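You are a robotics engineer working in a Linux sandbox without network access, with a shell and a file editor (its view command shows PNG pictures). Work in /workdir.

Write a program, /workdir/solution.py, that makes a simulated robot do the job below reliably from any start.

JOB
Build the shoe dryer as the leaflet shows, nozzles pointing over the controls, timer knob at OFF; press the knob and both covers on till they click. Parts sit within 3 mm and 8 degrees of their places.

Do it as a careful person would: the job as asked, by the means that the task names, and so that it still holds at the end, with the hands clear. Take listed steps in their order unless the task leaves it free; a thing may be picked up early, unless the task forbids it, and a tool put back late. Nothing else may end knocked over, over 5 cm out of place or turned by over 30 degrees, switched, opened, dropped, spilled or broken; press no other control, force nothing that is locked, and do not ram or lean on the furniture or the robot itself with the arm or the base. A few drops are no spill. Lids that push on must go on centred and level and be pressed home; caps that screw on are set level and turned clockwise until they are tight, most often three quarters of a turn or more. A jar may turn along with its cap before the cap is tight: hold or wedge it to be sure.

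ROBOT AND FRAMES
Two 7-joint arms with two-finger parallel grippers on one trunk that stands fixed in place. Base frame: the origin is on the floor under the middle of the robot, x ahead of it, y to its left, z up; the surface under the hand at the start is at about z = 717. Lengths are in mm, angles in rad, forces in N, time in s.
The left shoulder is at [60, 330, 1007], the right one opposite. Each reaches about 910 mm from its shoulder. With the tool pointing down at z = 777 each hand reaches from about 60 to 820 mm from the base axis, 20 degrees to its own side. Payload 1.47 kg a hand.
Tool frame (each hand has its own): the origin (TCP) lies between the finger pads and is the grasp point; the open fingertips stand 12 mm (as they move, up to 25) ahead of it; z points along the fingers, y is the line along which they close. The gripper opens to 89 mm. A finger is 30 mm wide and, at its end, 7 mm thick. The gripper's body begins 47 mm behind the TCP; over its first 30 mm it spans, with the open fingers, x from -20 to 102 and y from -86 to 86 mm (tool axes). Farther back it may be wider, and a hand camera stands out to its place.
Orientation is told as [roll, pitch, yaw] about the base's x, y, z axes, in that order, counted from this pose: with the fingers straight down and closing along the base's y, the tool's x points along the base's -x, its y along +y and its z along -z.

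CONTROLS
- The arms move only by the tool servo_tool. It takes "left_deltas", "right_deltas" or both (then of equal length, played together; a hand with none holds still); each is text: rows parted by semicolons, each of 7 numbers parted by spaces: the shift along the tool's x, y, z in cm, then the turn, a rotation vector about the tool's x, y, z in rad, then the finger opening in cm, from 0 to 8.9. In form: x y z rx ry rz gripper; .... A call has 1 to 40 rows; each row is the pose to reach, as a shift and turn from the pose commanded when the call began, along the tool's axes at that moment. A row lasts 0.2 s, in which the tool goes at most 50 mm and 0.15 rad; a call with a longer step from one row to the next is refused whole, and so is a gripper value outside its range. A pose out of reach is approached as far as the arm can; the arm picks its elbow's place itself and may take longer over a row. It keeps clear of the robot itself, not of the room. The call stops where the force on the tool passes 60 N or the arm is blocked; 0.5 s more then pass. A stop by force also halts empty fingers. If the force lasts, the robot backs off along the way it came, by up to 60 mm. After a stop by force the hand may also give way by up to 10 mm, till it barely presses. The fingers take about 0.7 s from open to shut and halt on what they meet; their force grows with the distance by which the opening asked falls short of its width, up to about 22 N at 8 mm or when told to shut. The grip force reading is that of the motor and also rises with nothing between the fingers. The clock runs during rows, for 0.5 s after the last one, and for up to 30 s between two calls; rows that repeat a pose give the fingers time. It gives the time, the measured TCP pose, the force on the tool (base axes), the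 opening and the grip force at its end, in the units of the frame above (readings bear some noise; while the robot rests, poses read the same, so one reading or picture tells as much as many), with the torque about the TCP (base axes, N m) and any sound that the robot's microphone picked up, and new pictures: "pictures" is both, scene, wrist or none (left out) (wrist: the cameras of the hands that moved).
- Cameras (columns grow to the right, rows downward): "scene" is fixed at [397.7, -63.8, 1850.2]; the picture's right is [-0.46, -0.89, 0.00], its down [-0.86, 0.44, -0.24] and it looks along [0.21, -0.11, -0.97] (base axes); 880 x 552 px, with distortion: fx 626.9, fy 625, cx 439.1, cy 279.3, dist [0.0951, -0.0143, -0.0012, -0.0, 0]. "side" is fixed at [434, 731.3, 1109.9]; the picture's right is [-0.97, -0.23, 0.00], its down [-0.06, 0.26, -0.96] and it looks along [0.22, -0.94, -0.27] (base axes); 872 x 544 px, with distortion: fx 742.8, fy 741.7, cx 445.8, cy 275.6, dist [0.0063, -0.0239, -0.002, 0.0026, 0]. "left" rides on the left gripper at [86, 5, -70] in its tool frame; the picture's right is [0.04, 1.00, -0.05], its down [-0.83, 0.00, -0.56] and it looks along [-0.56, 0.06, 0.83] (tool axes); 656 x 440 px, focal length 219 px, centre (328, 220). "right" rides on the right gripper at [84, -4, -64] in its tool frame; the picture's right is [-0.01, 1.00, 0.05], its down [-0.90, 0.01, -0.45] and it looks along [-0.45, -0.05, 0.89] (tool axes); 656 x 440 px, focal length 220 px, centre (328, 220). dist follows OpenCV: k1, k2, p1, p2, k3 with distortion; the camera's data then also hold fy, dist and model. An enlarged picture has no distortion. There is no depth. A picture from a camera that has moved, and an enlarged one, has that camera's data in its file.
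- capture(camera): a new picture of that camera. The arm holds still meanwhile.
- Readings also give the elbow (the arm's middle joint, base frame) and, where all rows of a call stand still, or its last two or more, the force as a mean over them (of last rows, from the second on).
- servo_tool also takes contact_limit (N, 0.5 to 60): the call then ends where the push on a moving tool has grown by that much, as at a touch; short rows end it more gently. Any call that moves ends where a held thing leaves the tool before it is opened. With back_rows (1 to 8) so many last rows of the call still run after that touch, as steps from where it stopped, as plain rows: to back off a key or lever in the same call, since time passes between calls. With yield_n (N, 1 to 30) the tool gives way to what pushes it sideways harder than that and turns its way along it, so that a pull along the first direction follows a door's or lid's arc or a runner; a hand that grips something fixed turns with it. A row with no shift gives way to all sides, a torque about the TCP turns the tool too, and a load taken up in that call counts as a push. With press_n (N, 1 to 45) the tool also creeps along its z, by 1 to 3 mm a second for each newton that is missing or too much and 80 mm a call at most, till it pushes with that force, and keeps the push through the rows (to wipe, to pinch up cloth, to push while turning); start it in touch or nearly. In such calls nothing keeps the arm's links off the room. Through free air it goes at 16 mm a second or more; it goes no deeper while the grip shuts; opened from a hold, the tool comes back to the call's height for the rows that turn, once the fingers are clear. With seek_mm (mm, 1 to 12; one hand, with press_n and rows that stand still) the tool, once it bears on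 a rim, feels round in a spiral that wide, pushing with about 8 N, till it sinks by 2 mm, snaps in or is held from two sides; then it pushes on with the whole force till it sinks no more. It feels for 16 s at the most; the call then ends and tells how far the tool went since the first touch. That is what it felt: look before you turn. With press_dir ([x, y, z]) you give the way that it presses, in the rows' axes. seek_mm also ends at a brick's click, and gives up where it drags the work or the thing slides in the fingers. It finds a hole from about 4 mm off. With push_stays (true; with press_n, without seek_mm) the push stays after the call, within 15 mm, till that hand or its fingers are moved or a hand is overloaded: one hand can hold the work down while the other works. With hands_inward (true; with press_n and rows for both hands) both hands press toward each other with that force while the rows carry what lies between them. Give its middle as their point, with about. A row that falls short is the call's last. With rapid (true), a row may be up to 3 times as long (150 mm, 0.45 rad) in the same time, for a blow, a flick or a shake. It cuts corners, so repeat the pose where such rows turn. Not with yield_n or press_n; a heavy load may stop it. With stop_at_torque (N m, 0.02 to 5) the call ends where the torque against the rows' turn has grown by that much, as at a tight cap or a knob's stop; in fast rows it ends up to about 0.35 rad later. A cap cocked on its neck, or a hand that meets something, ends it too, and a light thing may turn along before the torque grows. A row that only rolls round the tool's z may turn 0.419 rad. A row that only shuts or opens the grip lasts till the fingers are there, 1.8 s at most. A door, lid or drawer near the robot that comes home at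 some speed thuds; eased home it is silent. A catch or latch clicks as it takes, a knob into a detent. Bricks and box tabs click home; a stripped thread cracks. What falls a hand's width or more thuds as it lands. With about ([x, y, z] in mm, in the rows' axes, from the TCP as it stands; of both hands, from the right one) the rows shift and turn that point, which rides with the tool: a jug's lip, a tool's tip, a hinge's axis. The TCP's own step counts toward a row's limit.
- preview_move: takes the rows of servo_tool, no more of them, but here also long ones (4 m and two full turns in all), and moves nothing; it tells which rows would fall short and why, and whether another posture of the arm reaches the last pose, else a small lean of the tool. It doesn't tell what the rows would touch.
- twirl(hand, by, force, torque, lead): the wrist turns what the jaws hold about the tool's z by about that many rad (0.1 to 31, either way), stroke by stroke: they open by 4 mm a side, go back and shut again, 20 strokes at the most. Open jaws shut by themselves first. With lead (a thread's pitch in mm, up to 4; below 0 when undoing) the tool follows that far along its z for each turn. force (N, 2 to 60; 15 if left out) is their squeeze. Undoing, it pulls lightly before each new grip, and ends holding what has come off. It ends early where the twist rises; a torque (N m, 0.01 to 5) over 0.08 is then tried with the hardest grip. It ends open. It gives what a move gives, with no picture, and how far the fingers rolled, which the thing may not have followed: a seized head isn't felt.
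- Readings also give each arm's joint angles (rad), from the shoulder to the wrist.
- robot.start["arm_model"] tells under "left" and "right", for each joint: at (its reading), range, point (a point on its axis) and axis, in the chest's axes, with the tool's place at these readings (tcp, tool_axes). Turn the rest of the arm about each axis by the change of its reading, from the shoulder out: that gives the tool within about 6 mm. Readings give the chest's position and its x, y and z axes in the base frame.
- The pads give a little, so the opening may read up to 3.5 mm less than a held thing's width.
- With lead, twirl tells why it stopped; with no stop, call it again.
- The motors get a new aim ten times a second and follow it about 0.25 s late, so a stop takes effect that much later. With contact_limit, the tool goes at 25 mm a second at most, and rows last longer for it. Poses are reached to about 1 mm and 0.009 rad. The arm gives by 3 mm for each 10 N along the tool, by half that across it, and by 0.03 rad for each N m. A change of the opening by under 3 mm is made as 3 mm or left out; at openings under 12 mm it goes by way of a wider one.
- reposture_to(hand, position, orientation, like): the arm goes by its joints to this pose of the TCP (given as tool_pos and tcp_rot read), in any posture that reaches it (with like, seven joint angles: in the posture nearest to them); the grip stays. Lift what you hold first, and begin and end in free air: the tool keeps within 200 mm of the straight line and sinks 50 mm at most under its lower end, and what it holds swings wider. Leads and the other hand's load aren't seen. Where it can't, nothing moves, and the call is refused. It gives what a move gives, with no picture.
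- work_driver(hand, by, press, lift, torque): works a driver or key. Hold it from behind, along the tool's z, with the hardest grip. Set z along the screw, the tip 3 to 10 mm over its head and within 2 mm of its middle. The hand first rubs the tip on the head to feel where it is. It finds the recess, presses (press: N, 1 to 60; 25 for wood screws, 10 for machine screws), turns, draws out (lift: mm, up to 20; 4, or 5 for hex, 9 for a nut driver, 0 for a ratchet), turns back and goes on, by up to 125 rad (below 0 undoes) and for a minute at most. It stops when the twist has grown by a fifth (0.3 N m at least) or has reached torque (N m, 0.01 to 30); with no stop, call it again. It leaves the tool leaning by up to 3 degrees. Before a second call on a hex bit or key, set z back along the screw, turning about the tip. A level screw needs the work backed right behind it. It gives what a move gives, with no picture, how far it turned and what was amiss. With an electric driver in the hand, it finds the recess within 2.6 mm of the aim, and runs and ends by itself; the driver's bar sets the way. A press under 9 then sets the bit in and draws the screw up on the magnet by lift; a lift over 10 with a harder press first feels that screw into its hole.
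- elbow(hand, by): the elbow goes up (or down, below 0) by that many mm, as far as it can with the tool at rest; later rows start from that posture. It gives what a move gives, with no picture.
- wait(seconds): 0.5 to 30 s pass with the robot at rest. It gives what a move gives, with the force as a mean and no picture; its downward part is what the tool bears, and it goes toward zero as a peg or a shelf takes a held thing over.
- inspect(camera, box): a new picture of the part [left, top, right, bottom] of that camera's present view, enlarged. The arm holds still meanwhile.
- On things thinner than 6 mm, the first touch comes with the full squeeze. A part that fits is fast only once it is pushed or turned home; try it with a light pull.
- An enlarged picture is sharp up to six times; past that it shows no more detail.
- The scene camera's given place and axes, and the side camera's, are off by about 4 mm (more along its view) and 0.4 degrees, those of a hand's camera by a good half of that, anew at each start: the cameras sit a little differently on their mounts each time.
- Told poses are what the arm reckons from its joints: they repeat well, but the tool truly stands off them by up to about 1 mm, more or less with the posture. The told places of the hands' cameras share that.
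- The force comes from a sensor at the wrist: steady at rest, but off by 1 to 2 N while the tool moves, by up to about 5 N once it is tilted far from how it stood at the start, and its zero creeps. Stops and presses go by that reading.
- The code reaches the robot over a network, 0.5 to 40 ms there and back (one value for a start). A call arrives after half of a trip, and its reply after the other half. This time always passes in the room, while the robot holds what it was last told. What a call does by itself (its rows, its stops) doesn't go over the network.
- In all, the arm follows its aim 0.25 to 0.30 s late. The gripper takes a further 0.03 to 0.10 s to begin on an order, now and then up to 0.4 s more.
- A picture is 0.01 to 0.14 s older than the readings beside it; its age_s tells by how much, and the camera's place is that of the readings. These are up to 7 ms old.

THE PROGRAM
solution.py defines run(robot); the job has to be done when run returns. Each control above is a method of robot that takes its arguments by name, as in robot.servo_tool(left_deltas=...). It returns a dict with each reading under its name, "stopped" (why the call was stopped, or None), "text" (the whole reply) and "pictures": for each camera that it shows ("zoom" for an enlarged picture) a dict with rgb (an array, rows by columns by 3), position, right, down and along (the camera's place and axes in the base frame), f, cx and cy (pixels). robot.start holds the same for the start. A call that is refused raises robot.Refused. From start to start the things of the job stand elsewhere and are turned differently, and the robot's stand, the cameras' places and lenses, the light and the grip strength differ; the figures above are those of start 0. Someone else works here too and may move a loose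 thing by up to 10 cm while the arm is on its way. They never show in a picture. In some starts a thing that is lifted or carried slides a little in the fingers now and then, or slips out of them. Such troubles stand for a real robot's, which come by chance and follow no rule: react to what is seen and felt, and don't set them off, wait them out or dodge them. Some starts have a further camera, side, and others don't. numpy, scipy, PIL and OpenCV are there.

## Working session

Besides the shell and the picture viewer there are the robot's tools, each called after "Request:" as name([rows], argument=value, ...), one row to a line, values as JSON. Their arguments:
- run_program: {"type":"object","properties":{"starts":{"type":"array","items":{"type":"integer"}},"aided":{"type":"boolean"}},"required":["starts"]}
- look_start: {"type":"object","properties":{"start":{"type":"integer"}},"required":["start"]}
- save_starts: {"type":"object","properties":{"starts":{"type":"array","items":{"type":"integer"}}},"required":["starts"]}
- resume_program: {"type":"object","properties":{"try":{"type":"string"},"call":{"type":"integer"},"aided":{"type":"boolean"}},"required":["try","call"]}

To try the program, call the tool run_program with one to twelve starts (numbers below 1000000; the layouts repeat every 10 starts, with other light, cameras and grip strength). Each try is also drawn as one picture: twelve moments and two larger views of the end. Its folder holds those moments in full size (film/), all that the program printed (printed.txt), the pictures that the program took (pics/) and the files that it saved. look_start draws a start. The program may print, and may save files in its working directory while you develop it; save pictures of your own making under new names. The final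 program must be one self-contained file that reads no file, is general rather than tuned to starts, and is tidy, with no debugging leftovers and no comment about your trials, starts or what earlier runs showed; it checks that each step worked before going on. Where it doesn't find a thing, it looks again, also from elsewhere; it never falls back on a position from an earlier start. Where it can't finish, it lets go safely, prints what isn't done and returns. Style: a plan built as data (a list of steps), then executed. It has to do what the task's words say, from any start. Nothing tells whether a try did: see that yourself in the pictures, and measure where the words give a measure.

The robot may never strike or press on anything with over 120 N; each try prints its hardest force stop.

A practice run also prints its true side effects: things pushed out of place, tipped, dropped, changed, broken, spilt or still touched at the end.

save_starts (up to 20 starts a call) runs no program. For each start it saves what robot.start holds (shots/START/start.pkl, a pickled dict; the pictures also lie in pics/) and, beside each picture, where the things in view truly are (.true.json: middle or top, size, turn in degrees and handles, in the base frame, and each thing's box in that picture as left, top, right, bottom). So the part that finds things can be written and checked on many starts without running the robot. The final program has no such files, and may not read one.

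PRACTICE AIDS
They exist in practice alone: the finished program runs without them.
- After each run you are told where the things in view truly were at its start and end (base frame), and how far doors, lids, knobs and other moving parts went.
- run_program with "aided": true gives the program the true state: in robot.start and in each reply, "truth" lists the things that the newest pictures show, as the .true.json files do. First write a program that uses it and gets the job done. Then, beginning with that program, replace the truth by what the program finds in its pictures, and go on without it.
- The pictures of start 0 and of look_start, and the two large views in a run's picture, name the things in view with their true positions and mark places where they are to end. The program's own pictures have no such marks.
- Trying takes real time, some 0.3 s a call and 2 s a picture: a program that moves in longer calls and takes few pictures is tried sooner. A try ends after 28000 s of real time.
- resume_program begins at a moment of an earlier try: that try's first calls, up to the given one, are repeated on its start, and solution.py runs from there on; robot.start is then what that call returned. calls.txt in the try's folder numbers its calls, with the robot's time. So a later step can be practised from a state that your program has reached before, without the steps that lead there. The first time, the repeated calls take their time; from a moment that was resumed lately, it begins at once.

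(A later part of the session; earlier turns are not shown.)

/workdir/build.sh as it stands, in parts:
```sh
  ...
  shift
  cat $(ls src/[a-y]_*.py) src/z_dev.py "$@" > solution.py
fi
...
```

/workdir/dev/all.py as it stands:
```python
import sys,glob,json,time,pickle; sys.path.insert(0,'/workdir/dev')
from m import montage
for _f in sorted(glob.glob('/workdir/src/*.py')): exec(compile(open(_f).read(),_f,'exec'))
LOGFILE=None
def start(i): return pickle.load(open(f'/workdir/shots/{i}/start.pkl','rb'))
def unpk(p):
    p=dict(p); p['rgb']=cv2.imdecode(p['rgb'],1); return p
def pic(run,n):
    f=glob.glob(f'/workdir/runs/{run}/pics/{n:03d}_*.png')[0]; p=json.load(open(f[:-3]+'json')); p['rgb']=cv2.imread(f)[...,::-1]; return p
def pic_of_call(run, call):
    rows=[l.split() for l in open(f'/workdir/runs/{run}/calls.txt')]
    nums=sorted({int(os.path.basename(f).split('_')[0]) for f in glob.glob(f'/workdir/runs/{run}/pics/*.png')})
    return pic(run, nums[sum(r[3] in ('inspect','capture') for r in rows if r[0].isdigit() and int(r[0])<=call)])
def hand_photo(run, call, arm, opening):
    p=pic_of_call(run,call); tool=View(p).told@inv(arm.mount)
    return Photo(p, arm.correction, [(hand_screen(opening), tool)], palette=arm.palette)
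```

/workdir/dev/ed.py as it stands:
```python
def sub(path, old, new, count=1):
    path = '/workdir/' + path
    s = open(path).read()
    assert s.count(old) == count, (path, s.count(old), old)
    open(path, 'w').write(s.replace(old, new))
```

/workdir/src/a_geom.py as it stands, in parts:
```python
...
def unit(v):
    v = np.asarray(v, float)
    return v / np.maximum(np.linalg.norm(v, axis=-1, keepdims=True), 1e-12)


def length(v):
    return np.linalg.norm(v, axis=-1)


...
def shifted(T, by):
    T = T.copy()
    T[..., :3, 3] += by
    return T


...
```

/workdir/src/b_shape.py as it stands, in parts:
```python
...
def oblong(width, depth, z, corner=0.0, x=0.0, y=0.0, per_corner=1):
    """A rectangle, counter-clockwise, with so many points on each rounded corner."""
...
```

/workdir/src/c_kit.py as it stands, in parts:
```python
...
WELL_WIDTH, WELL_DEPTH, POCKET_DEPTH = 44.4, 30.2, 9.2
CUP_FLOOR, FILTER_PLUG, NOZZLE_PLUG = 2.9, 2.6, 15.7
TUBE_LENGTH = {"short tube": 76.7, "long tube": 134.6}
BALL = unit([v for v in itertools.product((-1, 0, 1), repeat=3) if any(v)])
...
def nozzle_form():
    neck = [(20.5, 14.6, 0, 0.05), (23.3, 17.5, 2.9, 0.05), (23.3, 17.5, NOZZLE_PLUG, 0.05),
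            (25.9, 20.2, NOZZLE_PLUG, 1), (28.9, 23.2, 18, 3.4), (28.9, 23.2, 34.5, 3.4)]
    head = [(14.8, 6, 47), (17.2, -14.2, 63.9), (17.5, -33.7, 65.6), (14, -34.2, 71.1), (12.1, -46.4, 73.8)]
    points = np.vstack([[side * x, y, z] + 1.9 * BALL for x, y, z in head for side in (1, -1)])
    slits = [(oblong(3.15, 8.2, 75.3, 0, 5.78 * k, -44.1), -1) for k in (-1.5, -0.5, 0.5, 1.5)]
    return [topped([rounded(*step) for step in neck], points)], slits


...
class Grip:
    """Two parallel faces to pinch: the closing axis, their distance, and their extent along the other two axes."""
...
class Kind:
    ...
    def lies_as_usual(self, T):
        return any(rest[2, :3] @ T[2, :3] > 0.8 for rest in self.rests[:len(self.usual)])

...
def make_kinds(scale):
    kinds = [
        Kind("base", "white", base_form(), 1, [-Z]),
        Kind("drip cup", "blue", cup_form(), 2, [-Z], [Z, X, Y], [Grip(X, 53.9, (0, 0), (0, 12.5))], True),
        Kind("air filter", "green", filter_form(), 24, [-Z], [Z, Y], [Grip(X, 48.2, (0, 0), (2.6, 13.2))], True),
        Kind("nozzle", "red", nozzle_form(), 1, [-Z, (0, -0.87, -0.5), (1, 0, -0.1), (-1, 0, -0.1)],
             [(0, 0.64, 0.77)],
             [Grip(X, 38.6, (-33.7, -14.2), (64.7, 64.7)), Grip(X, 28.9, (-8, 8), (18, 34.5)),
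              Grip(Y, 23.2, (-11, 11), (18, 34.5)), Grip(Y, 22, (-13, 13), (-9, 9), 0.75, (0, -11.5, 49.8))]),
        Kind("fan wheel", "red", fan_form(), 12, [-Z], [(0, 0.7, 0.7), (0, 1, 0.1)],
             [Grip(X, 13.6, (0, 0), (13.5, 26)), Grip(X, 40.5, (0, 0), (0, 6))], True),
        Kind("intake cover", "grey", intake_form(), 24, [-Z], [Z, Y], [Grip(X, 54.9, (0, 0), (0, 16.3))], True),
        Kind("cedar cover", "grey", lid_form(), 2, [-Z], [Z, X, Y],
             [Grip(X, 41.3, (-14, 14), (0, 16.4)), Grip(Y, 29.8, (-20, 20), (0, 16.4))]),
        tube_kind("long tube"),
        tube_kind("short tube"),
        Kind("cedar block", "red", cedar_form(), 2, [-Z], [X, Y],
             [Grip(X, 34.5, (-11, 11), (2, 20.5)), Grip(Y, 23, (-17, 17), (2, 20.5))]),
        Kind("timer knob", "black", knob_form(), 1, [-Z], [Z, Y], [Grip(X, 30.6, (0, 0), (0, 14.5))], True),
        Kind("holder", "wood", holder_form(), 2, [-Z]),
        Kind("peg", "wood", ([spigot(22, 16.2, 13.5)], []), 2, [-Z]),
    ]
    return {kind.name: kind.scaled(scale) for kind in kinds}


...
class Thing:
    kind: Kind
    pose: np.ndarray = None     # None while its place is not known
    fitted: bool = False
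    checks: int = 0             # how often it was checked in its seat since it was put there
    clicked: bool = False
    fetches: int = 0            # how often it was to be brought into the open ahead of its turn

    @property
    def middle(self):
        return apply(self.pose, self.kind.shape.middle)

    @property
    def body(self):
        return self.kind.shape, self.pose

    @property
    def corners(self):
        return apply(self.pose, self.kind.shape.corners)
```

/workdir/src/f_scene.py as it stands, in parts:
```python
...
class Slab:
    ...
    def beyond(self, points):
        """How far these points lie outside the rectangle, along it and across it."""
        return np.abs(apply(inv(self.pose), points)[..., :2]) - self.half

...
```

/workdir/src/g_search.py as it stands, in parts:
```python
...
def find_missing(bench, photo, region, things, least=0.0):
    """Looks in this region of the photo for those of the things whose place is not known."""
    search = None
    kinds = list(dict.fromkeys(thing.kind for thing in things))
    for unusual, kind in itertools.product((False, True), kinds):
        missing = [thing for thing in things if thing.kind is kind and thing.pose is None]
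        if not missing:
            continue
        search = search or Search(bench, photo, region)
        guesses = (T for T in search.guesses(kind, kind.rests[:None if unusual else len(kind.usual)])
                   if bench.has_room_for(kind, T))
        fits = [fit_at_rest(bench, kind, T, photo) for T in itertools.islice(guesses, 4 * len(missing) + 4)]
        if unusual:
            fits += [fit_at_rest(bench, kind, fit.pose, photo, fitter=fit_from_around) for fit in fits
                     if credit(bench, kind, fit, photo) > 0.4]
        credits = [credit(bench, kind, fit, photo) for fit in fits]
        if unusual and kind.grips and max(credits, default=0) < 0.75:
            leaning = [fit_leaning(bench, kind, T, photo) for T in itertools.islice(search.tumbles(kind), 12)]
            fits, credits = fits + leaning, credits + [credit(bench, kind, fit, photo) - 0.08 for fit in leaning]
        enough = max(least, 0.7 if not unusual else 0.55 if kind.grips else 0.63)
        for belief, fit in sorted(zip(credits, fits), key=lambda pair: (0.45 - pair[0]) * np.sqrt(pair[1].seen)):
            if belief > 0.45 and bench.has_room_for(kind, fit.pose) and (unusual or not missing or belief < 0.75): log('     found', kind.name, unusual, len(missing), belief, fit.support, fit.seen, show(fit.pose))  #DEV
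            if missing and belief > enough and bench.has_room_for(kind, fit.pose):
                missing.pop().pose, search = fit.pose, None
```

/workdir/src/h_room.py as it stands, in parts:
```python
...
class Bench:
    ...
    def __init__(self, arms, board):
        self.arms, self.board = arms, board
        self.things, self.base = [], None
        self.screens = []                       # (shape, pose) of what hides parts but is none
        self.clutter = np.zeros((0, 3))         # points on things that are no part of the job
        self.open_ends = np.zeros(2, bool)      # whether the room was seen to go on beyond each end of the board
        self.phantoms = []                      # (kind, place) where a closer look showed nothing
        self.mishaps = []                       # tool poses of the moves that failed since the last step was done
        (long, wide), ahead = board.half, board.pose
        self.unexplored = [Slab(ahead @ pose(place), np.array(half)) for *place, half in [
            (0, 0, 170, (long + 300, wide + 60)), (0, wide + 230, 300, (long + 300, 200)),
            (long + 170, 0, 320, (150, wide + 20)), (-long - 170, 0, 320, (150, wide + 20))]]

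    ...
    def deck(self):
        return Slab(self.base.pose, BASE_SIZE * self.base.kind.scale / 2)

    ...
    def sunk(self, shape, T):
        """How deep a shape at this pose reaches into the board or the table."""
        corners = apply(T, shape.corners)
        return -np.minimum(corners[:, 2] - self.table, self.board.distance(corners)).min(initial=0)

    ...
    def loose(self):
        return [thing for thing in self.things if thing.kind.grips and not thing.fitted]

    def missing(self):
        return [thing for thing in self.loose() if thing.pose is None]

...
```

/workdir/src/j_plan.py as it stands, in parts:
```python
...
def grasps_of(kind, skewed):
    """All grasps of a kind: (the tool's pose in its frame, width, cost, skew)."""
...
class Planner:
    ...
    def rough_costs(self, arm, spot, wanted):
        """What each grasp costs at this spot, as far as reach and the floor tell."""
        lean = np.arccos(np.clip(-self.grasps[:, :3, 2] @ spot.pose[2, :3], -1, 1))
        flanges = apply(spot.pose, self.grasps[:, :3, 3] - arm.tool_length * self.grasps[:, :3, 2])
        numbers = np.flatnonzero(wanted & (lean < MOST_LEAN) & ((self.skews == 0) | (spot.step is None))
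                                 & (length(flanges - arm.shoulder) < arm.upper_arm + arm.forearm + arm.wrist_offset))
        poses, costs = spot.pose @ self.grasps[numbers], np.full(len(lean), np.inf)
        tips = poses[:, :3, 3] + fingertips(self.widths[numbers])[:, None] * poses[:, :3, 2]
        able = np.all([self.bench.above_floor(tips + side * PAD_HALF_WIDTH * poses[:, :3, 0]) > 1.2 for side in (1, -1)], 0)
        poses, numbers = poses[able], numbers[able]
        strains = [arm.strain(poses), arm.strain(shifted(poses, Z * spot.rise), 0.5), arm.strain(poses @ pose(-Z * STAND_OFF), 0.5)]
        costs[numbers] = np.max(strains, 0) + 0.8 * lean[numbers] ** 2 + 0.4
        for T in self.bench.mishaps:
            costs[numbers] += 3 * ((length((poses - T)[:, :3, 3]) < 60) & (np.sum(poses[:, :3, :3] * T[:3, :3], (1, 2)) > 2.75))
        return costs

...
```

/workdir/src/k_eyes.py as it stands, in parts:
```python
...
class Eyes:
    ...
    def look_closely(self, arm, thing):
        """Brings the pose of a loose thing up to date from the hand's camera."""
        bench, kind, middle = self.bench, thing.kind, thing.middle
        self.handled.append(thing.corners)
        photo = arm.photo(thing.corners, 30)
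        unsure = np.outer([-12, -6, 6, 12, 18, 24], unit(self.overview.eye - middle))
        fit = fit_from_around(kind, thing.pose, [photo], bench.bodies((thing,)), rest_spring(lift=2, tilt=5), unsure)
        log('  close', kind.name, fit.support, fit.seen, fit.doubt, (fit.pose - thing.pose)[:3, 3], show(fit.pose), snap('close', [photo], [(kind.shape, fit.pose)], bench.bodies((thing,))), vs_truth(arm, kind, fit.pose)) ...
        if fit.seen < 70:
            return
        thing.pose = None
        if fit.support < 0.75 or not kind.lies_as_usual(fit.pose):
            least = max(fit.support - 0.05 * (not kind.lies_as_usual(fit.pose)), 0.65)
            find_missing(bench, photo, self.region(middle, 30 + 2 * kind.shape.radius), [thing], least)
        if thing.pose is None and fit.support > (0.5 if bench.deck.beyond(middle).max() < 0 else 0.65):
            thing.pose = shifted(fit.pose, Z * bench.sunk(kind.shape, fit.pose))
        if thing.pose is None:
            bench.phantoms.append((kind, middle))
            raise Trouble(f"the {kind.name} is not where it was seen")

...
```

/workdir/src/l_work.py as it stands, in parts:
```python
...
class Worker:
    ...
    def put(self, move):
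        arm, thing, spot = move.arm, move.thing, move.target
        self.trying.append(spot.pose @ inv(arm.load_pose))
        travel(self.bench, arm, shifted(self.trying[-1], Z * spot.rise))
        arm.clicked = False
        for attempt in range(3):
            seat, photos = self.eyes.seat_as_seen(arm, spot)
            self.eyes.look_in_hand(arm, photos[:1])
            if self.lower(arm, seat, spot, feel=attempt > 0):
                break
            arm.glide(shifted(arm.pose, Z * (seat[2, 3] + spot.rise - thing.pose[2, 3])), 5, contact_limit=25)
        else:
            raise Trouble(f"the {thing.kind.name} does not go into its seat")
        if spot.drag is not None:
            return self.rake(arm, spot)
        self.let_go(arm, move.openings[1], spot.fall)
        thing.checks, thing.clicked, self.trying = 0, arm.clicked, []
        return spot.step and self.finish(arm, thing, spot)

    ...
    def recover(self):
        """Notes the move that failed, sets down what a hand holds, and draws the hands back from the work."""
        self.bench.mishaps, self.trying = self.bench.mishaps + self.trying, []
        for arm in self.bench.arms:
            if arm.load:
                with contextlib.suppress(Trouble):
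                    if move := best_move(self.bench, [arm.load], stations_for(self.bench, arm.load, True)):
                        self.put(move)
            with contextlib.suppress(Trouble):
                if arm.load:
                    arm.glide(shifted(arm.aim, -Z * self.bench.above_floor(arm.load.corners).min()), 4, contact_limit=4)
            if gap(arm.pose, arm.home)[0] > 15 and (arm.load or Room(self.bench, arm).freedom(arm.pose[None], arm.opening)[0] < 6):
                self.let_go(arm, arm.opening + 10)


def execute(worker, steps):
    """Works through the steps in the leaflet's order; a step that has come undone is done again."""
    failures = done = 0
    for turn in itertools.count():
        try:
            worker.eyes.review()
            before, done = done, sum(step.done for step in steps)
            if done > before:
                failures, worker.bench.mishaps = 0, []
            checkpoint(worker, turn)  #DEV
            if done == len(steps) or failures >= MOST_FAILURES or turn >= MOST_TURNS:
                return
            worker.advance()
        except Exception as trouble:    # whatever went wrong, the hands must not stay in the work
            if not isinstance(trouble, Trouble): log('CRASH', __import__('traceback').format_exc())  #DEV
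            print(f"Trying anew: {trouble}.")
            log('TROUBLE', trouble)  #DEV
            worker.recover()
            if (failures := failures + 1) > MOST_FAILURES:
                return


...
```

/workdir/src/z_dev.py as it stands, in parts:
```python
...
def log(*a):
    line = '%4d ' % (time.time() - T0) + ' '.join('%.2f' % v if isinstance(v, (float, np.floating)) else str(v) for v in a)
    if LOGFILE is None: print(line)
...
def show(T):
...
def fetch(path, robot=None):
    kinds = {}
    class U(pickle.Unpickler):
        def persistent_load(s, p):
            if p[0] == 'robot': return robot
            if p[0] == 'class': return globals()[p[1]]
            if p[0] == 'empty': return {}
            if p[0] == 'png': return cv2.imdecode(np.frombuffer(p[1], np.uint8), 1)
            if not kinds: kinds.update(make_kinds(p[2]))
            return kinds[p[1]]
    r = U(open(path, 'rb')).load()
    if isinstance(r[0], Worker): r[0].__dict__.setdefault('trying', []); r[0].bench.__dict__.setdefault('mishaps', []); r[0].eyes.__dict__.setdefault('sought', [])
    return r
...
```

```bash
cd /workdir && sed -n 1243,1256p runs/026_start212/log.txt | cut -c1-200; echo; sed -n 872,900p runs/026_start204/log.txt | cut -c1-220; grep -n TROUBLE runs/026_*/log.txt
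```

```text
1601    #1193 t=1470 r 4  at [549.1 132.6 784.1] err [-0.5  0.8 -0. ] 0.003 o 32.80 F [-0.2  0.6 -0.5] elb 0  ['stops so far: 1']
1602   close nozzle 0.78 253.30 0.61 [ 2.19  4.38 -1.6 ] [601.3 124.8 759.1] yaw -170.7 tilt 138.9 215 
1625      found nozzle True 1 0.73 0.78 255.83 [584.8 123.1 761.9] yaw -169.9 tilt 139.5
1626 MOVE nozzle right cost 10.25 lean 53>55 w 22.23 open [38. 38.] tips [ 1.8  0.  23. ] from [584.8 123.1 761.9] yaw -169.9 tilt 139.5 to board [628.7  52.  733.7] yaw -80.1 tilt 84.1 short 0.00
1639    #1195 t=1495 r 2  at [535.3 134.7 787. ] err [-0.6  0.1  0.6] 0.002 o 38.00 F [-0.9  0.4 -0.3] elb 2  ['stops so far: 1']
1640   close nozzle 0.77 259.27 0.55 [12.97  2.22 -1.84] [597.8 125.3 760.1] yaw -170.1 tilt 139.3 216 
1660      found nozzle True 1 0.73 0.78 260.68 [586.  124.  761.7] yaw -170.2 tilt 139.2
1660 MOVE nozzle right cost 10.25 lean 53>55 w 22.23 open [38. 38.] tips [ 1.8  0.  23. ] from [584.8 123.1 761.9] yaw -169.9 tilt 139.5 to board [628.7  52.  733.7] yaw -80.1 tilt 84.1 short 0.00
1671    #1197 t=1516 r 2  at [544.3 132.4 780.6] err [0.2 0.5 0.5] 0.003 o 38.00 F [-0.4  0.5 -0.5] elb 1  ['stops so far: 1']
1672    #1198 t=1519 r 10 {'contact_limit': 5} at [568.7 117.7 758.5] err [ 0.2 -0.3 -0.2] 0.005 o 38.00 F [-0.6  0.3 -0.4] elb 0  ['stops so far: 1']
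1674    #1199 t=1520 r 1  at [568.7 117.9 758.6] err [ 0.2 -0.1 -0.1] 0.005 o 22.00 F [-0.6  0.4 -0.6] elb 0  ['stops so far: 1']
1676    #1200 t=1522 r 7 {'contact_limit': 20} at [568.9 117.8 788.8] err [ 0.4 -0.2  0.1] 0.005 o 22.00 F [-0.4  0.4 -0.8] elb 0  ['stops so far: 1']
1676   in hand nozzle 0.85 220.70 0.48 [-9.5   1.63 10.92] [-0.35  4.35 -2.42] 217 
1679    #1202 t=1525 r 6  at [511.8  61.5 839.9] err [-0.5  0.5  1.2] 0.004 o 22.00 F [-0.4  0.4 -0.9] elb 3  ['stops so far: 1']

1147    #850 t=998 l 3  at [374.7 311.5 976.8] err [ 0.3 -0.1  0.3] 0.005 o 38.50 F [0.4 0.  0.5] elb 44  
1147 reposture left 0.27 0.03 44.88 5.90 0.24 0.27 t=999.2
1148    #852 t=1001 l 4  at [493.  282.1 910.8] err [-0.4 -0.2 -1. ] 0.004 o 38.50 F [-0.2 -0.1  0.4] elb 4  
1149 reposture left 0.22 -0.04 4.24 0.74 1.21 0.26 t=1001.7
1150    #854 t=1003 l 5  at [643.8 245.9 832.1] err [1.6 0.3 1.3] 0.007 o 38.50 F [ 0.5 -0.4  0.8] elb 14  
1150    #855 t=1004 l 1  at [657.7 242.2 824.3] err [0.6 0.3 1.6] 0.004 o 38.50 F [0.7 0.6 1.3] elb 15  
1151   close nozzle 0.86 272.42 0.66 [-0.81  0.51 -0.51] [648.9 300.5 720.8] yaw 7.3 tilt 1.0 151 
1151 MOVE nozzle left cost 4.24 lean 42>42 w 22.39 open [38. 31.] tips [  0.  -11.1  50.1] from [649.7 299.9 721.3] yaw 7.3 tilt 0.2 to seat [826.  -20.6 833.3] yaw -82.6 tilt 0.0 short 0
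1152    #857 t=1005 l 2  at [655.8 247.2 814. ] err [-0.2 -0.1 -0.9] 0.004 o 38.50 F [ 0.4 -0.4  0.4] elb 16  
1153    #858 t=1007 l 10 {'contact_limit': 5} at [653.4 271.7 790.4] err [ 0.4  0.3 -0.2] 0.002 o 38.50 F [ 0.6 -0.4  0.5] elb 19  
1156    #859 t=1009 l 1  at [652.7 271.8 790.5] err [-0.3  0.4 -0.1] 0.003 o 20.20 F [1.1 0.7 0.4] elb 19  
1161    #860 t=1012 l 7 {'contact_limit': 20} at [653.1 271.  820.8] err [ 0.1 -0.4  0.2] 0.002 o 15.10 F [ 0.3 -0.4  0.8] elb 18  
1161   in hand nozzle 0.48 222.29 0.70 [ 6.49  2.25 -4.61] [-0.27 -3.85 -0.99] 152 
1165    #862 t=1014 l 6  at [656.6 206.4 847.3] err [ 0.5 -0.1  0.1] 0.004 o 14.40 F [0.2 0.1 0.4] elb 6  
1167    #863 t=1016 l 6  at [721.1  88.9 893.2] err [-0.  -0.4  0.2] 0.005 o 14.40 F [0.1 0.1 0.2] elb 7  
1170    #864 t=1018 l 6  at [784.7  -7.  929.6] err [-1.1 -1.   2.3] 0.006 o 13.70 F [-2.7  0.1  3.1] elb 12  
1170 TROUBLE the part slipped out of the fingers
1173    #865 t=1019 l 5  at [657.4  82.3 950.9] err [ 0.2 -0.6 -0.1] 0.003 o 29.50 F [0.2 0.  0.8] elb 18  
1174 reposture left 0.24 0.04 18.38 2.64 1.01 0.20 t=1020.4
1175    #867 t=1022 l 4  at [542.7 161.9 972.7] err [-0.2 -0.1  0.6] 0.000 o 29.50 F [0.2 0.2 0.8] elb 2  
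1176    #868 t=1024 l 5  at [400.6 260.4 998.8] err [ 0.6 -0.4  0.3] 0.004 o 29.50 F [0.4 0.1 0.5] elb 9  
1177    #869 t=1026 l 4  at [ 300.4  329.4 1017.5] err [ 0.4 -0.6  0.5] 0.004 o 29.50 F [0.3 0.  0.5] elb 45  
1178   base 0.96 [ 0.35  0.06 -0.  ] 0.05
1180   review drip cup True 0.53 242.25 [0.4 0.1 0. ]
1180   review air filter True 0.00 0.00 [0. 0. 0.]
1180   review fan wheel True 0.00 0.00 [0. 0. 0.]
1180   review intake cover True 0.52 950.22 [ 0.42 -0.12  0.  ]
1180   review short tube True 0.79 331.73 [ 0.13 -0.26 -0.  ]
1183      found nozzle False 1 0.63 0.63 175.71 [758.7 -13.7 774.7] yaw 82.8 tilt 60.8
runs/026_start201/log.txt:775:1018 TROUBLE the nozzle is not home
runs/026_start204/log.txt:572: 809 TROUBLE the part slipped out of the fingers
runs/026_start204/log.txt:833:1095 TROUBLE the part slipped out of the fingers
runs/026_start204/log.txt:888:1170 TROUBLE the part slipped out of the fingers
runs/026_start204/log.txt:1122:1535 TROUBLE the nozzle is not home
runs/026_start209/log.txt:242: 353 TROUBLE the fingers missed the timer knob
runs/026_start212/log.txt:174: 294 TROUBLE the fingers missed the air filter
runs/026_start212/log.txt:842:1080 TROUBLE the part slipped out of the fingers
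```

```bash
cd /workdir && python3 - <<'E'
import re,glob
for f in sorted(glob.glob('runs/02[56]_*/log.txt')):
    L=open(f).read().split('==== turn')
    for t in L[1:38]:
        mv=re.findall(r'MOVE nozzle.*',t)
        if mv and re.search(r'tips \[\s*\S+\s+-(\d+)\.\d\s+(4|5)\d\.',mv[-1]) and re.search(r'w 2[0-2]\.',mv[-1]):
            print(f[5:17],t[:4],mv[-1][5:150], re.findall(r' o ([\d.]+) F',t.split(mv[-1])[-1])[2:8], re.findall(r'TROUBLE.*',t), re.findall(r'misfit nozzle.*?\]',t))
E
grep -n -B22 -A3 "TROUBLE the nozzle is not home" runs/026_start201/log.txt runs/026_start204/log.txt | cut -c22-200
```

```text
025_start118  2 c nozzle left cost 4.09 lean 38>61 w 21.15 open [37. 30.] tips [ -0.9 -11.6  48.4] from [612.7  39.5 738.1] yaw -145.0 tilt 89.1 to seat [805.8  85 ['22.00', '22.00', '22.00', '22.00', '22.00', '22.00'] [] ['misfit nozzle 0.77 339.02 [-0.44  0.14  0.35]']
026_start204  19  nozzle right cost 4.03 lean 37>61 w 22.39 open [38. 31.] tips [  1.5 -12.6  51.6] from [632.3  40.9 737. ] yaw 51.9 tilt 86.2 to seat [826.  -20. ['22.30', '22.30', '13.30', '30.20', '30.20', '30.20'] ['TROUBLE the part slipped out of the fingers'] []
026_start204  21  nozzle left cost 4.24 lean 42>42 w 22.39 open [38. 31.] tips [  0.  -11.1  50.1] from [649.7 299.9 721.3] yaw 7.3 tilt 0.2 to seat [826.  -20.6 8 ['20.20', '15.10', '14.40', '14.40', '13.70', '29.50'] ['TROUBLE the part slipped out of the fingers'] []
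026_start204  29  nozzle right cost 4.21 lean 47>55 w 22.39 open [38. 31.] tips [ -1.  -10.9  49.9] from [646.8 -37.2 736.5] yaw -84.7 tilt 85.7 to seat [816.6  51 ['22.30', '22.30', '22.30', '22.30', '22.30', '22.30'] [] ['misfit nozzle 0.81 355.73 [ 0.31 -0.37  1.35]']
026_start208  16  nozzle left cost 7.31 lean 6>6 w 21.24 open [37. 37.] tips [  2.8 -15.6  52.9] from [722.1 315.5 731.4] yaw 60.3 tilt 84.7 to board [608.9  39.6  ['21.70', '21.70', '21.70', '21.70', '21.70', '21.70'] [] []
026_start208  17  nozzle right cost 4.13 lean 39>61 w 21.24 open [37. 30.] tips [ -0.4 -12.7  49.8] from [608.6  39.5 735.4] yaw 5.9 tilt 86.5 to seat [ 819.7 -120 ['21.70', '21.70', '21.70', '21.70', '21.70', '21.70'] [] ['misfit nozzle 0.82 328.09 [-0.12  1.    1.49]']
026_start212  19  nozzle left cost 4.51 lean 45>43 w 21.08 open [37. 30.] tips [ -0.1 -11.5  48.2] from [650.7 234.6 722.3] yaw 9.9 tilt 1.8 to seat [832.  -60.1 8 ['19.60', '19.30', '19.30', '11.20', '30.10', '30.10'] ['TROUBLE the part slipped out of the fingers'] []
026_start212  28  nozzle left cost 4.08 lean 44>43 w 21.08 open [31. 30.] tips [ -0.1 -11.5  48.2] from [652.1 233.7 721.9] yaw 10.0 tilt 1.0 to seat [819.8   7.2  ['19.30', '19.30', '19.30', '19.30', '19.30', '19.30'] [] ['misfit nozzle 0.89 486.88 [0.12 0.19 0.43]']
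026_start212  31  nozzle right cost 4.92 lean 46>55 w 21.08 open [37. 30.] tips [  0.4 -11.3  48.1] from [628.4  49.4 735.7] yaw -69.9 tilt 86.2 to seat [807.6  74 ['21.20', '21.20', '21.20', '21.20', '21.20', '21.20'] [] []
026_start212  32  nozzle right cost 5.16 lean 47>55 w 21.08 open [37. 30.] tips [  0.4 -11.3  48.1] from [609.3  50.9 737.9] yaw 109.9 tilt 88.5 to seat [807.6  74 ['21.60', '21.60', '21.60', '21.60', '21.60', '21.60'] [] []
026_start212  33  nozzle right cost 5.17 lean 46>55 w 21.08 open [37. 30.] tips [  0.4 -11.3  48.1] from [613.6  48.8 737.9] yaw 116.1 tilt 88.7 to seat [807.6  74 ['21.60', '21.60', '21.60', '21.60', '21.60', '21.60'] [] []
026_start212  34  nozzle right cost 5.16 lean 47>55 w 21.08 open [37. 30.] tips [  0.4 -11.3  48.1] from [609.9  51.1 738. ] yaw 115.7 tilt 88.7 to seat [807.6  74 ['21.60', '21.60', '21.60', '21.60', '21.60', '37.60'] [] []
026_start212  35  nozzle right cost 5.06 lean 46>55 w 21.08 open [37. 30.] tips [  0.4 -11.3  48.1] from [611.1  49.  736.4] yaw 91.3 tilt 87.1 to seat [807.6  74. ['21.20', '21.20', '21.20', '21.20', '21.20', '21.20'] [] []
026_start212  36  nozzle right cost 5.02 lean 46>55 w 21.08 open [37. 30.] tips [  0.4 -11.3  48.1] from [609.   46.7 735.2] yaw 70.0 tilt 85.8 to seat [807.6  74. ['21.20', '21.20', '21.20', '21.20', '21.20', '37.30'] [] []
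.txt-753- 981    #727 t=840 r 12 {'contact_limit': 6} at [772.  -16.5 927. ] err [ 0.4  0.6 18. ] 0.008 o 37.70 F [ 0.1 -0.4 -0.3] elb 10 stopped in row 7 (right hand): the force 
.txt-754- 981   lowered 19.36 16.46
.txt-755- 985    #728 t=841 r 10 {'contact_limit': 6} at [771.1 -16.2 927. ] err [-0.9  0.3 18. ] 0.011 o 37.70 F [-0.2 -0.1  0.3] elb 10 stopped in row 5 (right hand): the force 
.txt-756- 985   lowered 16.46 16.41
.txt-757- 987    #729 t=842 r 4 {'contact_limit': 25} at [770.7 -17.  938.4] err [-0.4 -0.8  0.3] 0.001 o 37.70 F [-0.1 -0.6 -0.3] elb 9  ['stops so far: 1']
.txt-758- 987   seat short tube 0.93 188.00 0.96 [ 0.34 -0.01  0.1 ] [ 0.02 -0.21 -0.09] 146
.txt-759- 988   in hand nozzle 0.97 285.39 0.31 [ 0.73 -0.01 -0.41] [-0.03  0.37 -0.  ] 147 
.txt-760- 989    #733 t=844 r 3  at [774.2 -16.3 929.2] err [ 0.1 -0.7 -0.1] 0.006 o 37.70 F [-0.4 -0.3 -0.7] elb 9  ['stops so far: 1']
.txt-761- 996    #734 t=847 r 12 {'contact_limit': 6} at [774.5 -16.3 911.9] err [ 0.4 -0.7  3.2] 0.005 o 37.70 F [-1.  -0.7  2.8] elb 11  ['stops so far: 1']
.txt-762- 996   lowered 19.04 1.82
.txt-763- 998    #735 t=848 r 1  at [773.8 -16.2 908.1] err [-0.3 -0.6 -0.6] 0.006 o 47.20 F [-0.3 -0.4 -0.5] elb 11  ['stops so far: 1']
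.txt-764- 999    #736 t=849 r 6  at [751.9 -17.9 947.5] err [ 0.1 -0.3 -0.2] 0.006 o 47.20 F [-0.3  0.1 -0.3] elb 10  ['stops so far: 1']
.txt-765- 999   seat base 0.98 918.28 0.24 [ 0.34 -0.14 -0.23] [ 0.    0.01 -0.05] 148
.txt-766-1000   misfit nozzle 0.98 391.09 [0.45 0.35 2.08] [ 0.18 -0.36  0.04] 149 
.txt-767-1001    #740 t=851 r 3  at [753.  -19.3 972.5] err [ 0.4 -1.   0.1] 0.006 o 0.00 F [-0.5 -0.3  0. ] elb 0  ['stops so far: 1']
.txt-768-1002    #741 t=852 r 5 {'contact_limit': 3} at [759.1 -17.1 958. ] err [ 0.2 -0.5 -0.9] 0.006 o 0.00 F [-0.5  0.1 -0.6] elb 0  ['stops so far: 1']
.txt-769-1005    #742 t=854 r 10 {'contact_limit': 3} at [759.2 -17.1 948.4] err [ 0.3 -0.5 11.5] 0.009 o 0.00 F [-0.3 -0.4  0.2] elb 0 stopped in row 7 (right hand): the force on
.txt-770-1012    #743 t=856 r 4 {'press_n': 10, 'press_dir': [-0.6, 0.03, 0.8]} at [757.2 -17.3 947.7] err [-2.  -0.2 -0.7] 0.009 o 0.00 F [-3.7 -0.9  8.8] elb 1  ['stops so far: 
.txt-771-1016    #744 t=857 r 3  at [759.6 -16.4 950.4] err [ 0.7  0.2 -3.5] 0.009 o 0.00 F [-0.1 -0.2  0.1] elb 0  ['stops so far: 1']
.txt-772-1017    #745 t=858 r 5  at [749.9 -18.7 991.5] err [-0.6  0.1 -0.4] 0.006 o 0.00 F [-0.5 -0.5 -0.8] elb 1  ['stops so far: 1']
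.txt-773-1018   seat base 0.97 896.18 0.35 [ 0.36 -0.3  -0.22] [-0.02  0.07 -0.04] 150
.txt-774-1018   misfit nozzle 0.99 289.76 [0.33 0.84 2.24] [ 0.46  0.16 -0.25] 151 
.txt:775:1018 TROUBLE the nozzle is not home
.txt-776-1020    #749 t=861 r 6  at [ 596.5 -126.3 1000.1] err [ 0.9 -0.5 -0.4] 0.005 o 30.00 F [ 0.3  0.1 -0.6] elb 1  ['stops so far: 1']
.txt-777-1021    #750 t=863 r 6  at [ 427.1 -243.5 1009.2] err [ 0.5 -1.  -0.7] 0.008 o 30.00 F [-0.2 -0.2 -0.6] elb 3  ['stops so far: 1']
.txt-778-1022    #751 t=864 r 5  at [ 301.  -331.7 1016.6] err [ 1.1 -1.7 -0.4] 0.006 o 30.00 F [-0.4  0.3 -0.4] elb 52  ['stops so far: 1']

.txt-1100-1493    #1042 t=1275 r 6  at [ 752.6 -152.9  899.6] err [ 0.2 -0.1 -0.4] 0.001 o 38.90 F [-1.8 -2.  -0.6] elb 29  
.txt-1101-1494 reposture right 0.26 0.10 29.86 11.57 0.45 0.16 t=1276.0
.txt-1102-1496    #1044 t=1278 r 6  at [808.8 -96.  929.4] err [-0.3  0.  -0.3] 0.003 o 38.90 F [-1.6 -1.5 -0.8] elb 25  
.txt-1103-1497 reposture right 0.24 0.12 25.07 12.69 0.57 0.12 t=1278.7
.txt-1104-1498   seat short tube 0.87 69.02 1.00 [0.75 0.29 0.01] [-0.03  0.06  0.14] 187
.txt-1105-1498   in hand nozzle 0.97 293.97 0.31 [ 0.07 -0.41 -0.24] [-0.04 -0.03  0.12] 188 
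.txt-1106-1499    #1049 t=1280 r 3  at [809.9 -95.7 920.9] err [-0.1  0.2 -0.7] 0.005 o 38.90 F [-1.6 -1.7 -0.7] elb 12  
.txt-1107-1509    #1050 t=1283 r 12 {'contact_limit': 6} at [810.2 -95.6 902.9] err [0.2 0.3 2.3] 0.008 o 38.90 F [-2.4 -2.   2.1] elb 12  
.txt-1108-1509   lowered 19.51 1.56
.txt-1109-1511    #1051 t=1284 r 1  at [810.3 -95.9 900.1] err [ 0.3 -0.  -0.5] 0.006 o 49.00 F [-1.6 -1.5 -0.3] elb 13  
.txt-1110-1512    #1052 t=1286 r 6  at [787.6 -99.4 938.5] err [ 0.4 -0.3 -0.8] 0.004 o 49.00 F [-1.6 -1.6 -0.6] elb 14  
.txt-1111-1513   seat base 0.98 937.83 0.23 [0.27 0.37 0.16] [-0.04  0.01  0.02] 189
.txt-1112-1514   misfit nozzle 0.99 401.86 [0.32 0.19 2.26] [0.1  0.01 0.05] 190 
.txt-1113-1514    #1056 t=1287 r 3  at [789.3 -99.7 963.3] err [-0. -0.  0.] 0.004 o 0.00 F [-1.5 -1.5 -1. ] elb 20  
.txt-1114-1515 reposture right 0.22 0.08 20.55 7.51 0.42 0.14 t=1287.7
.txt-1115-1516    #1058 t=1289 r 5 {'contact_limit': 3} at [795.9 -98.2 949.5] err [ 0.3 -0.2 -0.3] 0.003 o 0.00 F [-1.9 -1.7 -0.4] elb 7  
.txt-1116-1521    #1059 t=1291 r 10 {'contact_limit': 3} at [796.2 -98.2 938.7] err [ 0.6 -0.2 10.9] 0.003 o 0.00 F [-2.  -1.8 -0.2] elb 6 stopped in row 8 (right hand): the force
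.txt-1117-1527    #1060 t=1293 r 4 {'press_n': 10, 'press_dir': [-0.6, 0.01, 0.8]} at [794.6 -98.2 937.7] err [-1.6  0.  -1. ] 0.011 o 0.00 F [-4.9 -2.3  9.4] elb 7  
.txt-1118-1532    #1061 t=1294 r 3  at [795.  -98.8 940.2] err [-0.6 -0.8 -4.6] 0.009 o 0.00 F [-1.4 -1.7 -0.5] elb 6  
.txt-1119-1533    #1062 t=1295 r 5  at [ 786.8 -100.2  982.4] err [-0.4  0.  -0.4] 0.005 o 0.00 F [-1.3 -1.6 -0.9] elb 6  
.txt-1120-1534   seat base 0.98 916.00 0.34 [0.4  0.12 0.07] [-0.05  0.04  0.04] 191
.txt-1121-1535   misfit nozzle 0.99 300.92 [0.17 0.18 2.5 ] [ 0.24 -0.04 -0.05] 192 
.txt:1122:1535 TROUBLE the nozzle is not home
.txt-1123-1536    #1066 t=1297 r 6  at [ 607.7 -184.   996.1] err [-0.9  0.5  0.8] 0.009 o 29.90 F [-1.6 -1.7 -0.3] elb 4  
.txt-1124-1537    #1067 t=1299 r 6  at [ 412.9 -275.5 1009.3] err [-0.8  0.9  0.3] 0.011 o 29.90 F [-1.6 -1.7 -0.6] elb 6  
.txt-1125-1538    #1068 t=1300 r 4  at [ 298.7 -328.9 1016.8] err [-1.3  1.1 -0.2] 0.010 o 29.90 F [-1.7 -1.7 -0.6] elb 24  
```

```bash
cd /workdir && python3 - <<'E'
import re,glob,collections,numpy as np
S=collections.defaultdict(list)
for f in sorted(glob.glob('runs/02[2456]_*/log.txt')):
    host=''
    for l in open(f):
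        if m:=re.search(r'  seat (\w+ tube)',l): host=m[1]
        if m:=re.search(r'misfit ([a-z ]+) ([\d.]+) \S+ \[(.*?)\]',l): last=(m[1]+(' on '+host if m[1]=='nozzle' else ''),np.array(m[3].split(),float))
        if 'FITTED' in l: S[last[0]].append(last[1])
for k,v in S.items(): v=np.array(v); print(k,len(v),v.mean(0).round(2),v.std(0).round(2),v[:,2].max())
E
diff bak/src_11/j_plan.py src/j_plan.py; diff bak/src_11/c_kit.py src/c_kit.py
```

```text
cedar block 23 [ 0.36 -0.06  0.33] [0.16 0.22 0.25] 0.82
fan wheel 23 [ 0.01 -0.06 -0.47] [0.15 0.14 0.14] -0.23
air filter 23 [ 0.2  -0.04  0.04] [0.15 0.25 0.19] 0.37
timer knob 22 [ 0.02 -0.05  0.69] [0.1  0.13 0.29] 1.47
cedar cover 22 [-0.01 -0.18  0.79] [0.17 0.1  0.19] 1.14
intake cover 22 [-0.05 -0.01  0.23] [0.26 0.08 0.25] 0.54
drip cup 85 [0.06 0.03 0.09] [0.21 0.24 0.26] 1.01
short tube 42 [-0.07 -0.1   0.79] [0.44 0.29 0.32] 1.68
long tube 44 [-0.32 -0.02  0.52] [0.6  0.32 0.34] 1.16
nozzle on short tube 40 [0.34 0.02 1.4 ] [0.58 0.32 0.52] 2.5
nozzle on long tube 36 [0.07 0.11 1.21] [0.32 0.35 0.5 ] 2.1
59,60c59,61
<     cloud, reach = kind.shape.cloud, fingertips(width)
<     wider = np.abs((cloud - centre) @ grip.axis) > width / 2 + 0.5
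---
>     frame = pose(np.multiply(grip.origin, kind.scale), rot(X * grip.slant))
>     cloud, rests, reach = apply(inv(frame), kind.shape.cloud), np.array(kind.rests) @ frame, fingertips(width)
>     wider = np.abs((cloud - centre) @ grip.axis) > width / 2 + 0.5 + grip.slant
74c75
<         heights = [apply(rest, corners)[..., 2].min(1) for rest in kind.rests if -rest[2, :3] @ ahead > np.cos(MOST_LEAN)]
---
>         heights = [apply(rest, corners)[..., 2].min(1) for rest in rests if -rest[2, :3] @ ahead > np.cos(MOST_LEAN)]
78c79
<             yield pose(tips[k] - reach * ahead, np.column_stack([across, grip.axis, ahead])), costs[k]
---
>             yield frame @ pose(tips[k] - reach * ahead, np.column_stack([across, grip.axis, ahead])), costs[k]
243c244
<         rests = kind.rests[1:len(kind.usual)]
---
>         rests = kind.rests[1:len(kind.usual)] if kind.lies_as_usual(thing.pose) else kind.rests[1:]
108a109,110
>     slant: float = 0.0      # of these axes, about the part's x
>     origin: tuple = (0, 0, 0)
170c172
<               Grip(Y, 23.2, (-11, 11), (18, 34.5))]),
---
>               Grip(Y, 23.2, (-11, 11), (18, 34.5)), Grip(Y, 22, (-13, 13), (-9, 9), 0.75, (0, -11.5, 49.8))]),
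```

```bash
cd /workdir && cp bak/src_11/c_kit.py src/c_kit.py && cp bak/src_11/j_plan.py src/j_plan.py && python3 - <<'E'
exec(open('/workdir/dev/ed.py').read())
sub('src/j_plan.py', "        rests = kind.rests[1:len(kind.usual)]\n", "        rests = kind.rests[1:len(kind.usual)] if kind.lies_as_usual(thing.pose) else kind.rests[1:]\n")
sub('src/c_kit.py', "CUP_FLOOR, FILTER_PLUG, NOZZLE_PLUG = 2.9, 2.6, 15.7", "CUP_FLOOR, FILTER_PLUG, NOZZLE_PLUG = 3.3, 2.6, 15.7")
sub('src/c_kit.py', """    neck = [(20.5, 14.6, 0, 0.05), (23.3, 17.5, 2.9, 0.05), (23.3, 17.5, NOZZLE_PLUG, 0.05),
            (25.9, 20.2, NOZZLE_PLUG, 1), (28.9, 23.2, 18, 3.4), (28.9, 23.2, 34.5, 3.4)]
    head = [(14.8, 6, 47), (17.2, -14.2, 63.9), (17.5, -33.7, 65.6), (14, -34.2, 71.1), (12.1, -46.4, 73.8)]
    points = np.vstack([[side * x, y, z] + 1.9 * BALL for x, y, z in head for side in (1, -1)])
    slits = [(oblong(3.15, 8.2, 75.3, 0, 5.78 * k, -44.1), -1) for k in (-1.5, -0.5, 0.5, 1.5)]
""", """    neck = [(20.5, 14.6, 0.4, 0.05), (23.3, 17.5, 3.4, 0.05), (23.3, 17.5, 16.3, 0.05),
            (25.9, 20.2, 16.3, 1), (28.9, 23.2, 18.6, 3.6), (28.9, 23.2, 35.3, 3.6)]
    head = [(14.7, 5.7, 47.6, 2.1), (16.9, -14.7, 64.6, 2.2), (17.3, -34.3, 66.2, 2), (12.3, -36.1, 70.9, 3.9),
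            (12.6, -47.1, 75.1, 1.2)]
    points = np.vstack([[side * x, y, z] + radius * BALL for x, y, z, radius in head for side in (1, -1)])
    slits = [(oblong(3.1, 8.3, 75.8, 0, 5.77 * k, -44.1), -1) for k in (-1.5, -0.5, 0.5, 1.5)]
""")
sub('src/c_kit.py', """[Grip(X, 38.6, (-33.7, -14.2), (64.7, 64.7)), Grip(X, 28.9, (-8, 8), (18, 34.5)),
              Grip(Y, 23.2, (-11, 11), (18, 34.5))]""", """[Grip(X, 38.6, (-34.1, -14.6), (65.3, 65.3)), Grip(X, 28.9, (-8, 8), (18.6, 35.1)),
              Grip(Y, 23.2, (-11, 11), (18.6, 35.1))]""")
sub('src/c_kit.py', """    fitted: bool = False
""", """    fitted: bool = False
    doubtful: bool = False      # whether it was only just made out there
""")
sub('src/g_search.py', """                missing.pop().pose, search = fit.pose, None
""", """                thing, search = missing.pop(), None
                thing.pose, thing.doubtful = fit.pose, belief < 0.65
""")
sub('src/k_eyes.py', """        unsure = np.outer([-12, -6, 6, 12, 18, 24], unit(self.overview.eye - middle))
""", """        unsure = [offset for offset in np.outer([-12, -6, 6, 12, 18, 24], unit(self.overview.eye - middle))
                  if bench.sunk(kind.shape, shifted(thing.pose, offset)) < 4]
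""")
sub('src/k_eyes.py', "fit.support - 0.05 * (not kind.lies_as_usual(fit.pose)), 0.65)", "fit.support - 0.02 * (not kind.lies_as_usual(fit.pose)), 0.65)")
sub('src/k_eyes.py', """(0.5 if bench.deck.beyond(middle).max() < 0 else 0.65):
            thing.pose = shifted(fit.pose, Z * bench.sunk(kind.shape, fit.pose))
""", """(0.65 if thing.doubtful else 0.5):
            thing.pose, thing.doubtful = shifted(fit.pose, Z * bench.sunk(kind.shape, fit.pose)), False
""")
sub('src/h_room.py', """        self.mishaps = []                       # tool poses of the moves that failed since the last step was done
""", """        self.tried = []                         # (tool pose, cost of using it again) since the last step was done
""")
sub('src/j_plan.py', """        for T in self.bench.mishaps:
            costs[numbers] += 3 * ((length((poses - T)[:, :3, 3]) < 60) & (np.sum(poses[:, :3, :3] * T[:3, :3], (1, 2)) > 2.75))
""", """        for T, cost in self.bench.tried:
            alike = (length((poses - T)[:, :3, 3]) < 60) & (np.sum(poses[:, :3, :3] * T[:3, :3], (1, 2)) > 2.75)
            costs[numbers] += cost * alike
""")
sub('src/l_work.py', """        thing.checks, thing.clicked, self.trying = 0, arm.clicked, []
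""", """        self.bench.tried.append((self.trying[0], 1))
        thing.checks, thing.clicked, self.trying = 0, arm.clicked, []
""")
sub('src/l_work.py', """        self.bench.mishaps, self.trying = self.bench.mishaps + self.trying, []
""", """        self.bench.tried, self.trying = self.bench.tried + [(T, 3) for T in self.trying], []
""")
sub('src/l_work.py', "failures, worker.bench.mishaps = 0, []", "failures, worker.bench.tried = 0, []")
sub('src/z_dev.py', "setdefault('mishaps', [])", "setdefault('tried', [])")
E
grep -n "mishap" src/*.py; cat > /tmp/t.py <<'E'
exec(open('/workdir/dev/all.py').read())
k=make_kinds(1.0)['nozzle']; print([r[2].round(2) for r in k.rests], len(grasps_of(k,False)))
run='026_start212'
for ck,call in ((1269,1274),(1228,1237),(1182,1194)):
    w,=fetch(f'/workdir/runs/{run}/ck/{ck}.pkl'); b=w.bench; arm=[a for a in b.arms if a.side=='right'][0]
    th=b.loose()[0]; k=th.kind
    ph=hand_photo(run,call,arm,37.3); arm.photo=lambda *a: ph
    print('prior',show(th.pose)); w.eyes.look_closely(arm,th); print(show(th.pose))
E
python3 /tmp/t.py; cat dev/mock.py | head -60
```

```text
[array([ 0. ,  0. ,  1. , -0.4]), array([0.  , 0.88, 0.48, 6.2 ]), array([-0.99,  0.  ,  0.1 , 12.49]), array([ 0.99,  0.  ,  0.1 , 12.49]), array([ 0.  , -0.64, -0.77, 42.21])] 630
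prior [608.5  46.6 734. ] yaw 72.9 tilt 84.0
   0   close nozzle 0.69 247.95 0.59 [-0.05  1.22 -2.36] [608.5  47.8 731.6] yaw 58.8 tilt 85.1 None 
   3      found nozzle False 1 0.70 0.70 248.13 [608.2  46.4 734.8] yaw 54.7 tilt 85.2
[608.2  46.4 734.8] yaw 54.7 tilt 85.2
prior [627.6  49.9 732.9] yaw -78.2 tilt 81.6
   3   close nozzle 0.80 246.23 0.60 [ 0.65 -0.33 -0.66] [628.3  49.5 732.3] yaw -71.2 tilt 84.9 None 
[628.3  49.5 734.3] yaw -71.2 tilt 84.9
prior [599.1 120.4 760.7] yaw -170.1 tilt 139.8
   4   close nozzle 0.78 259.72 0.51 [-0.01  4.57 -0.2 ] [599.1 125.  760.5] yaw -170.3 tilt 139.2 None 
  26      found nozzle True 1 0.74 0.79 259.27 [587.8 123.6 761.9] yaw -170.4 tilt 139.2
  26      found nozzle True 1 0.58 0.63 259.00 [586.  123.1 762.2] yaw -168.9 tilt 139.6
  26      found nozzle True 1 0.52 0.57 258.10 [586.7 123.2 762.1] yaw -167.9 tilt 138.7
  26      found nozzle True 1 0.51 0.63 255.14 [568.2 119.  762. ] yaw -158.8 tilt 138.6
[599.1 125.  761.9] yaw -170.3 tilt 139.2
exec(open('/workdir/dev/all.py').read())
import io
RUNS=['021_start20','021_start21','021_start12','021_start23','021_start24','017_start25','017_start26','021_start37','017_start28','017_start29']
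VERB='v' in sys.argv
_log=log
def log(*a):
    if VERB and a[0] in ('CRASH','MOVE','TROUBLE','FITTED','!'): _log(*a)
def checkpoint(w,turn):
    S['turns']=turn
    if time.process_time()-S['t0']>900: raise Trouble('slow')
S={}
class Bot:
    class Refused(Exception): pass
def scatter(b,thing,dice,dist,newrest):
    for _ in range(60):
        k=thing.kind; T=thing.pose
        if newrest:
            n=k.name
            i=dice.choice([1,1,1,1,2,3]) if n=='nozzle' else dice.choice([0]*5+[1,2]) if n in('short tube','cedar block') else dice.choice([0]*14+[1,2]) if n=='long tube' else dice.choice([0]*S['odd']+[1]) if S['odd'] else 0
            T=spin(dice.uniform(0,6.3))@k.rests[i]
        else: T=k.grounded(T[:3,:3])
        a=dice.uniform(0,6.3); at=thing.middle+dist*dice.uniform(.3,1)*rot(Z*a)[:,0]; at[2]=b.board.z
        T=pose(at)@T
        if b.board.beyond(at).max()>15 or b.deck.beyond(apply(T,k.shape.cloud)).max(1).min()<3: continue
        T=b.laid(k.shape,T,at+Z*1e5); pts=apply(T,k.shape.cloud)
        o=np.vstack([apply(P,s.cloud) for s,P in b.bodies((thing,))]+[b.clutter])
        if cKDTree(o[:,:2]).query(pts[:,:2])[0].min()>3: thing.pose=T; return True
def follow(self,poses,opening=None,**o):
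    b=S['b']
    if opening is not None: self.asked_opening=self.opening=float(np.clip(opening,0,WIDE_OPEN))
    if S.get('grip') and opening is not None and opening<S['grip']: self.opening=opening+10
    poses=np.array(poses)
    if not np.isfinite(self.strain(poses,1.6)).all(): S['notes'].append('strain'); log('!','strain',sys._getframe(2).f_code.co_name,{k:v.round(2)[-1] for k,v in self.posture(poses).items() if v.ndim==1})
    self.aim=self.pose=poses[-1]; self.force=np.zeros(3)
    if 'press_n' in o: self.clicked=True
    if self.load: self.load.pose=self.pose@self.load_pose
Arm.follow=follow; Arm.straighten=lambda s:None
def review(self): rest(self.bench,self.arms)
def look_closely(self,arm,thing):
    if S['dice'].random()<0.06 and not S.get('inlook') and thing.kind.name not in('long tube',) and not (thing.kind.name=='nozzle' and thing.pose[2,2]>.8) and S['b'].deck.beyond(thing.middle).max()>0: scatter(self.bench,thing,S['dice'],100,False)
def misfit(self,arm,thing,spot): thing.pose=spot.end; return 0,0,0
Eyes.review=review; Eyes.look_closely=look_closely; Eyes.look_in_hand=lambda *a:None; Eyes.seat_as_seen=lambda s,a,spot:(spot.pose,[]); Eyes.misfit=misfit
_take,_put,_rake,_plan=Worker.take,Worker.put,Worker.rake,Worker.plan
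def take(self,m):
    S['grip']=m.width
    try: return _take(self,m)
    finally: S['grip']=None
def plan(self,*a):
    m=_plan(self,*a)
    if S['grip']: S['grip']=m.width
    return m
def put(self,m):
    _put(self,m); t,spot=m.thing,m.target; S['cost']=max(S['cost'],m.cost)
    if spot.drag is None:
        t.pose=spot.end
        if spot.fall is not None:
            h=t.kind.rests[1 if t.kind.name=='nozzle' else 0]; R=rot(swing(t.pose[:3,:3]@h[2,:3],Z))@t.pose[:3,:3]
            t.pose=pose([*(t.middle+10*spot.fall)[:2],self.bench.board.z])@t.kind.grounded(R); S['notes'].append('tip')
def rake(self,arm,spot):
    far=min((t for t in self.bench.loose() if t is not arm.load),key=lambda t:length(nearest_to_rake(t.body,arm.load.kind,spot.pose)[1]))
```

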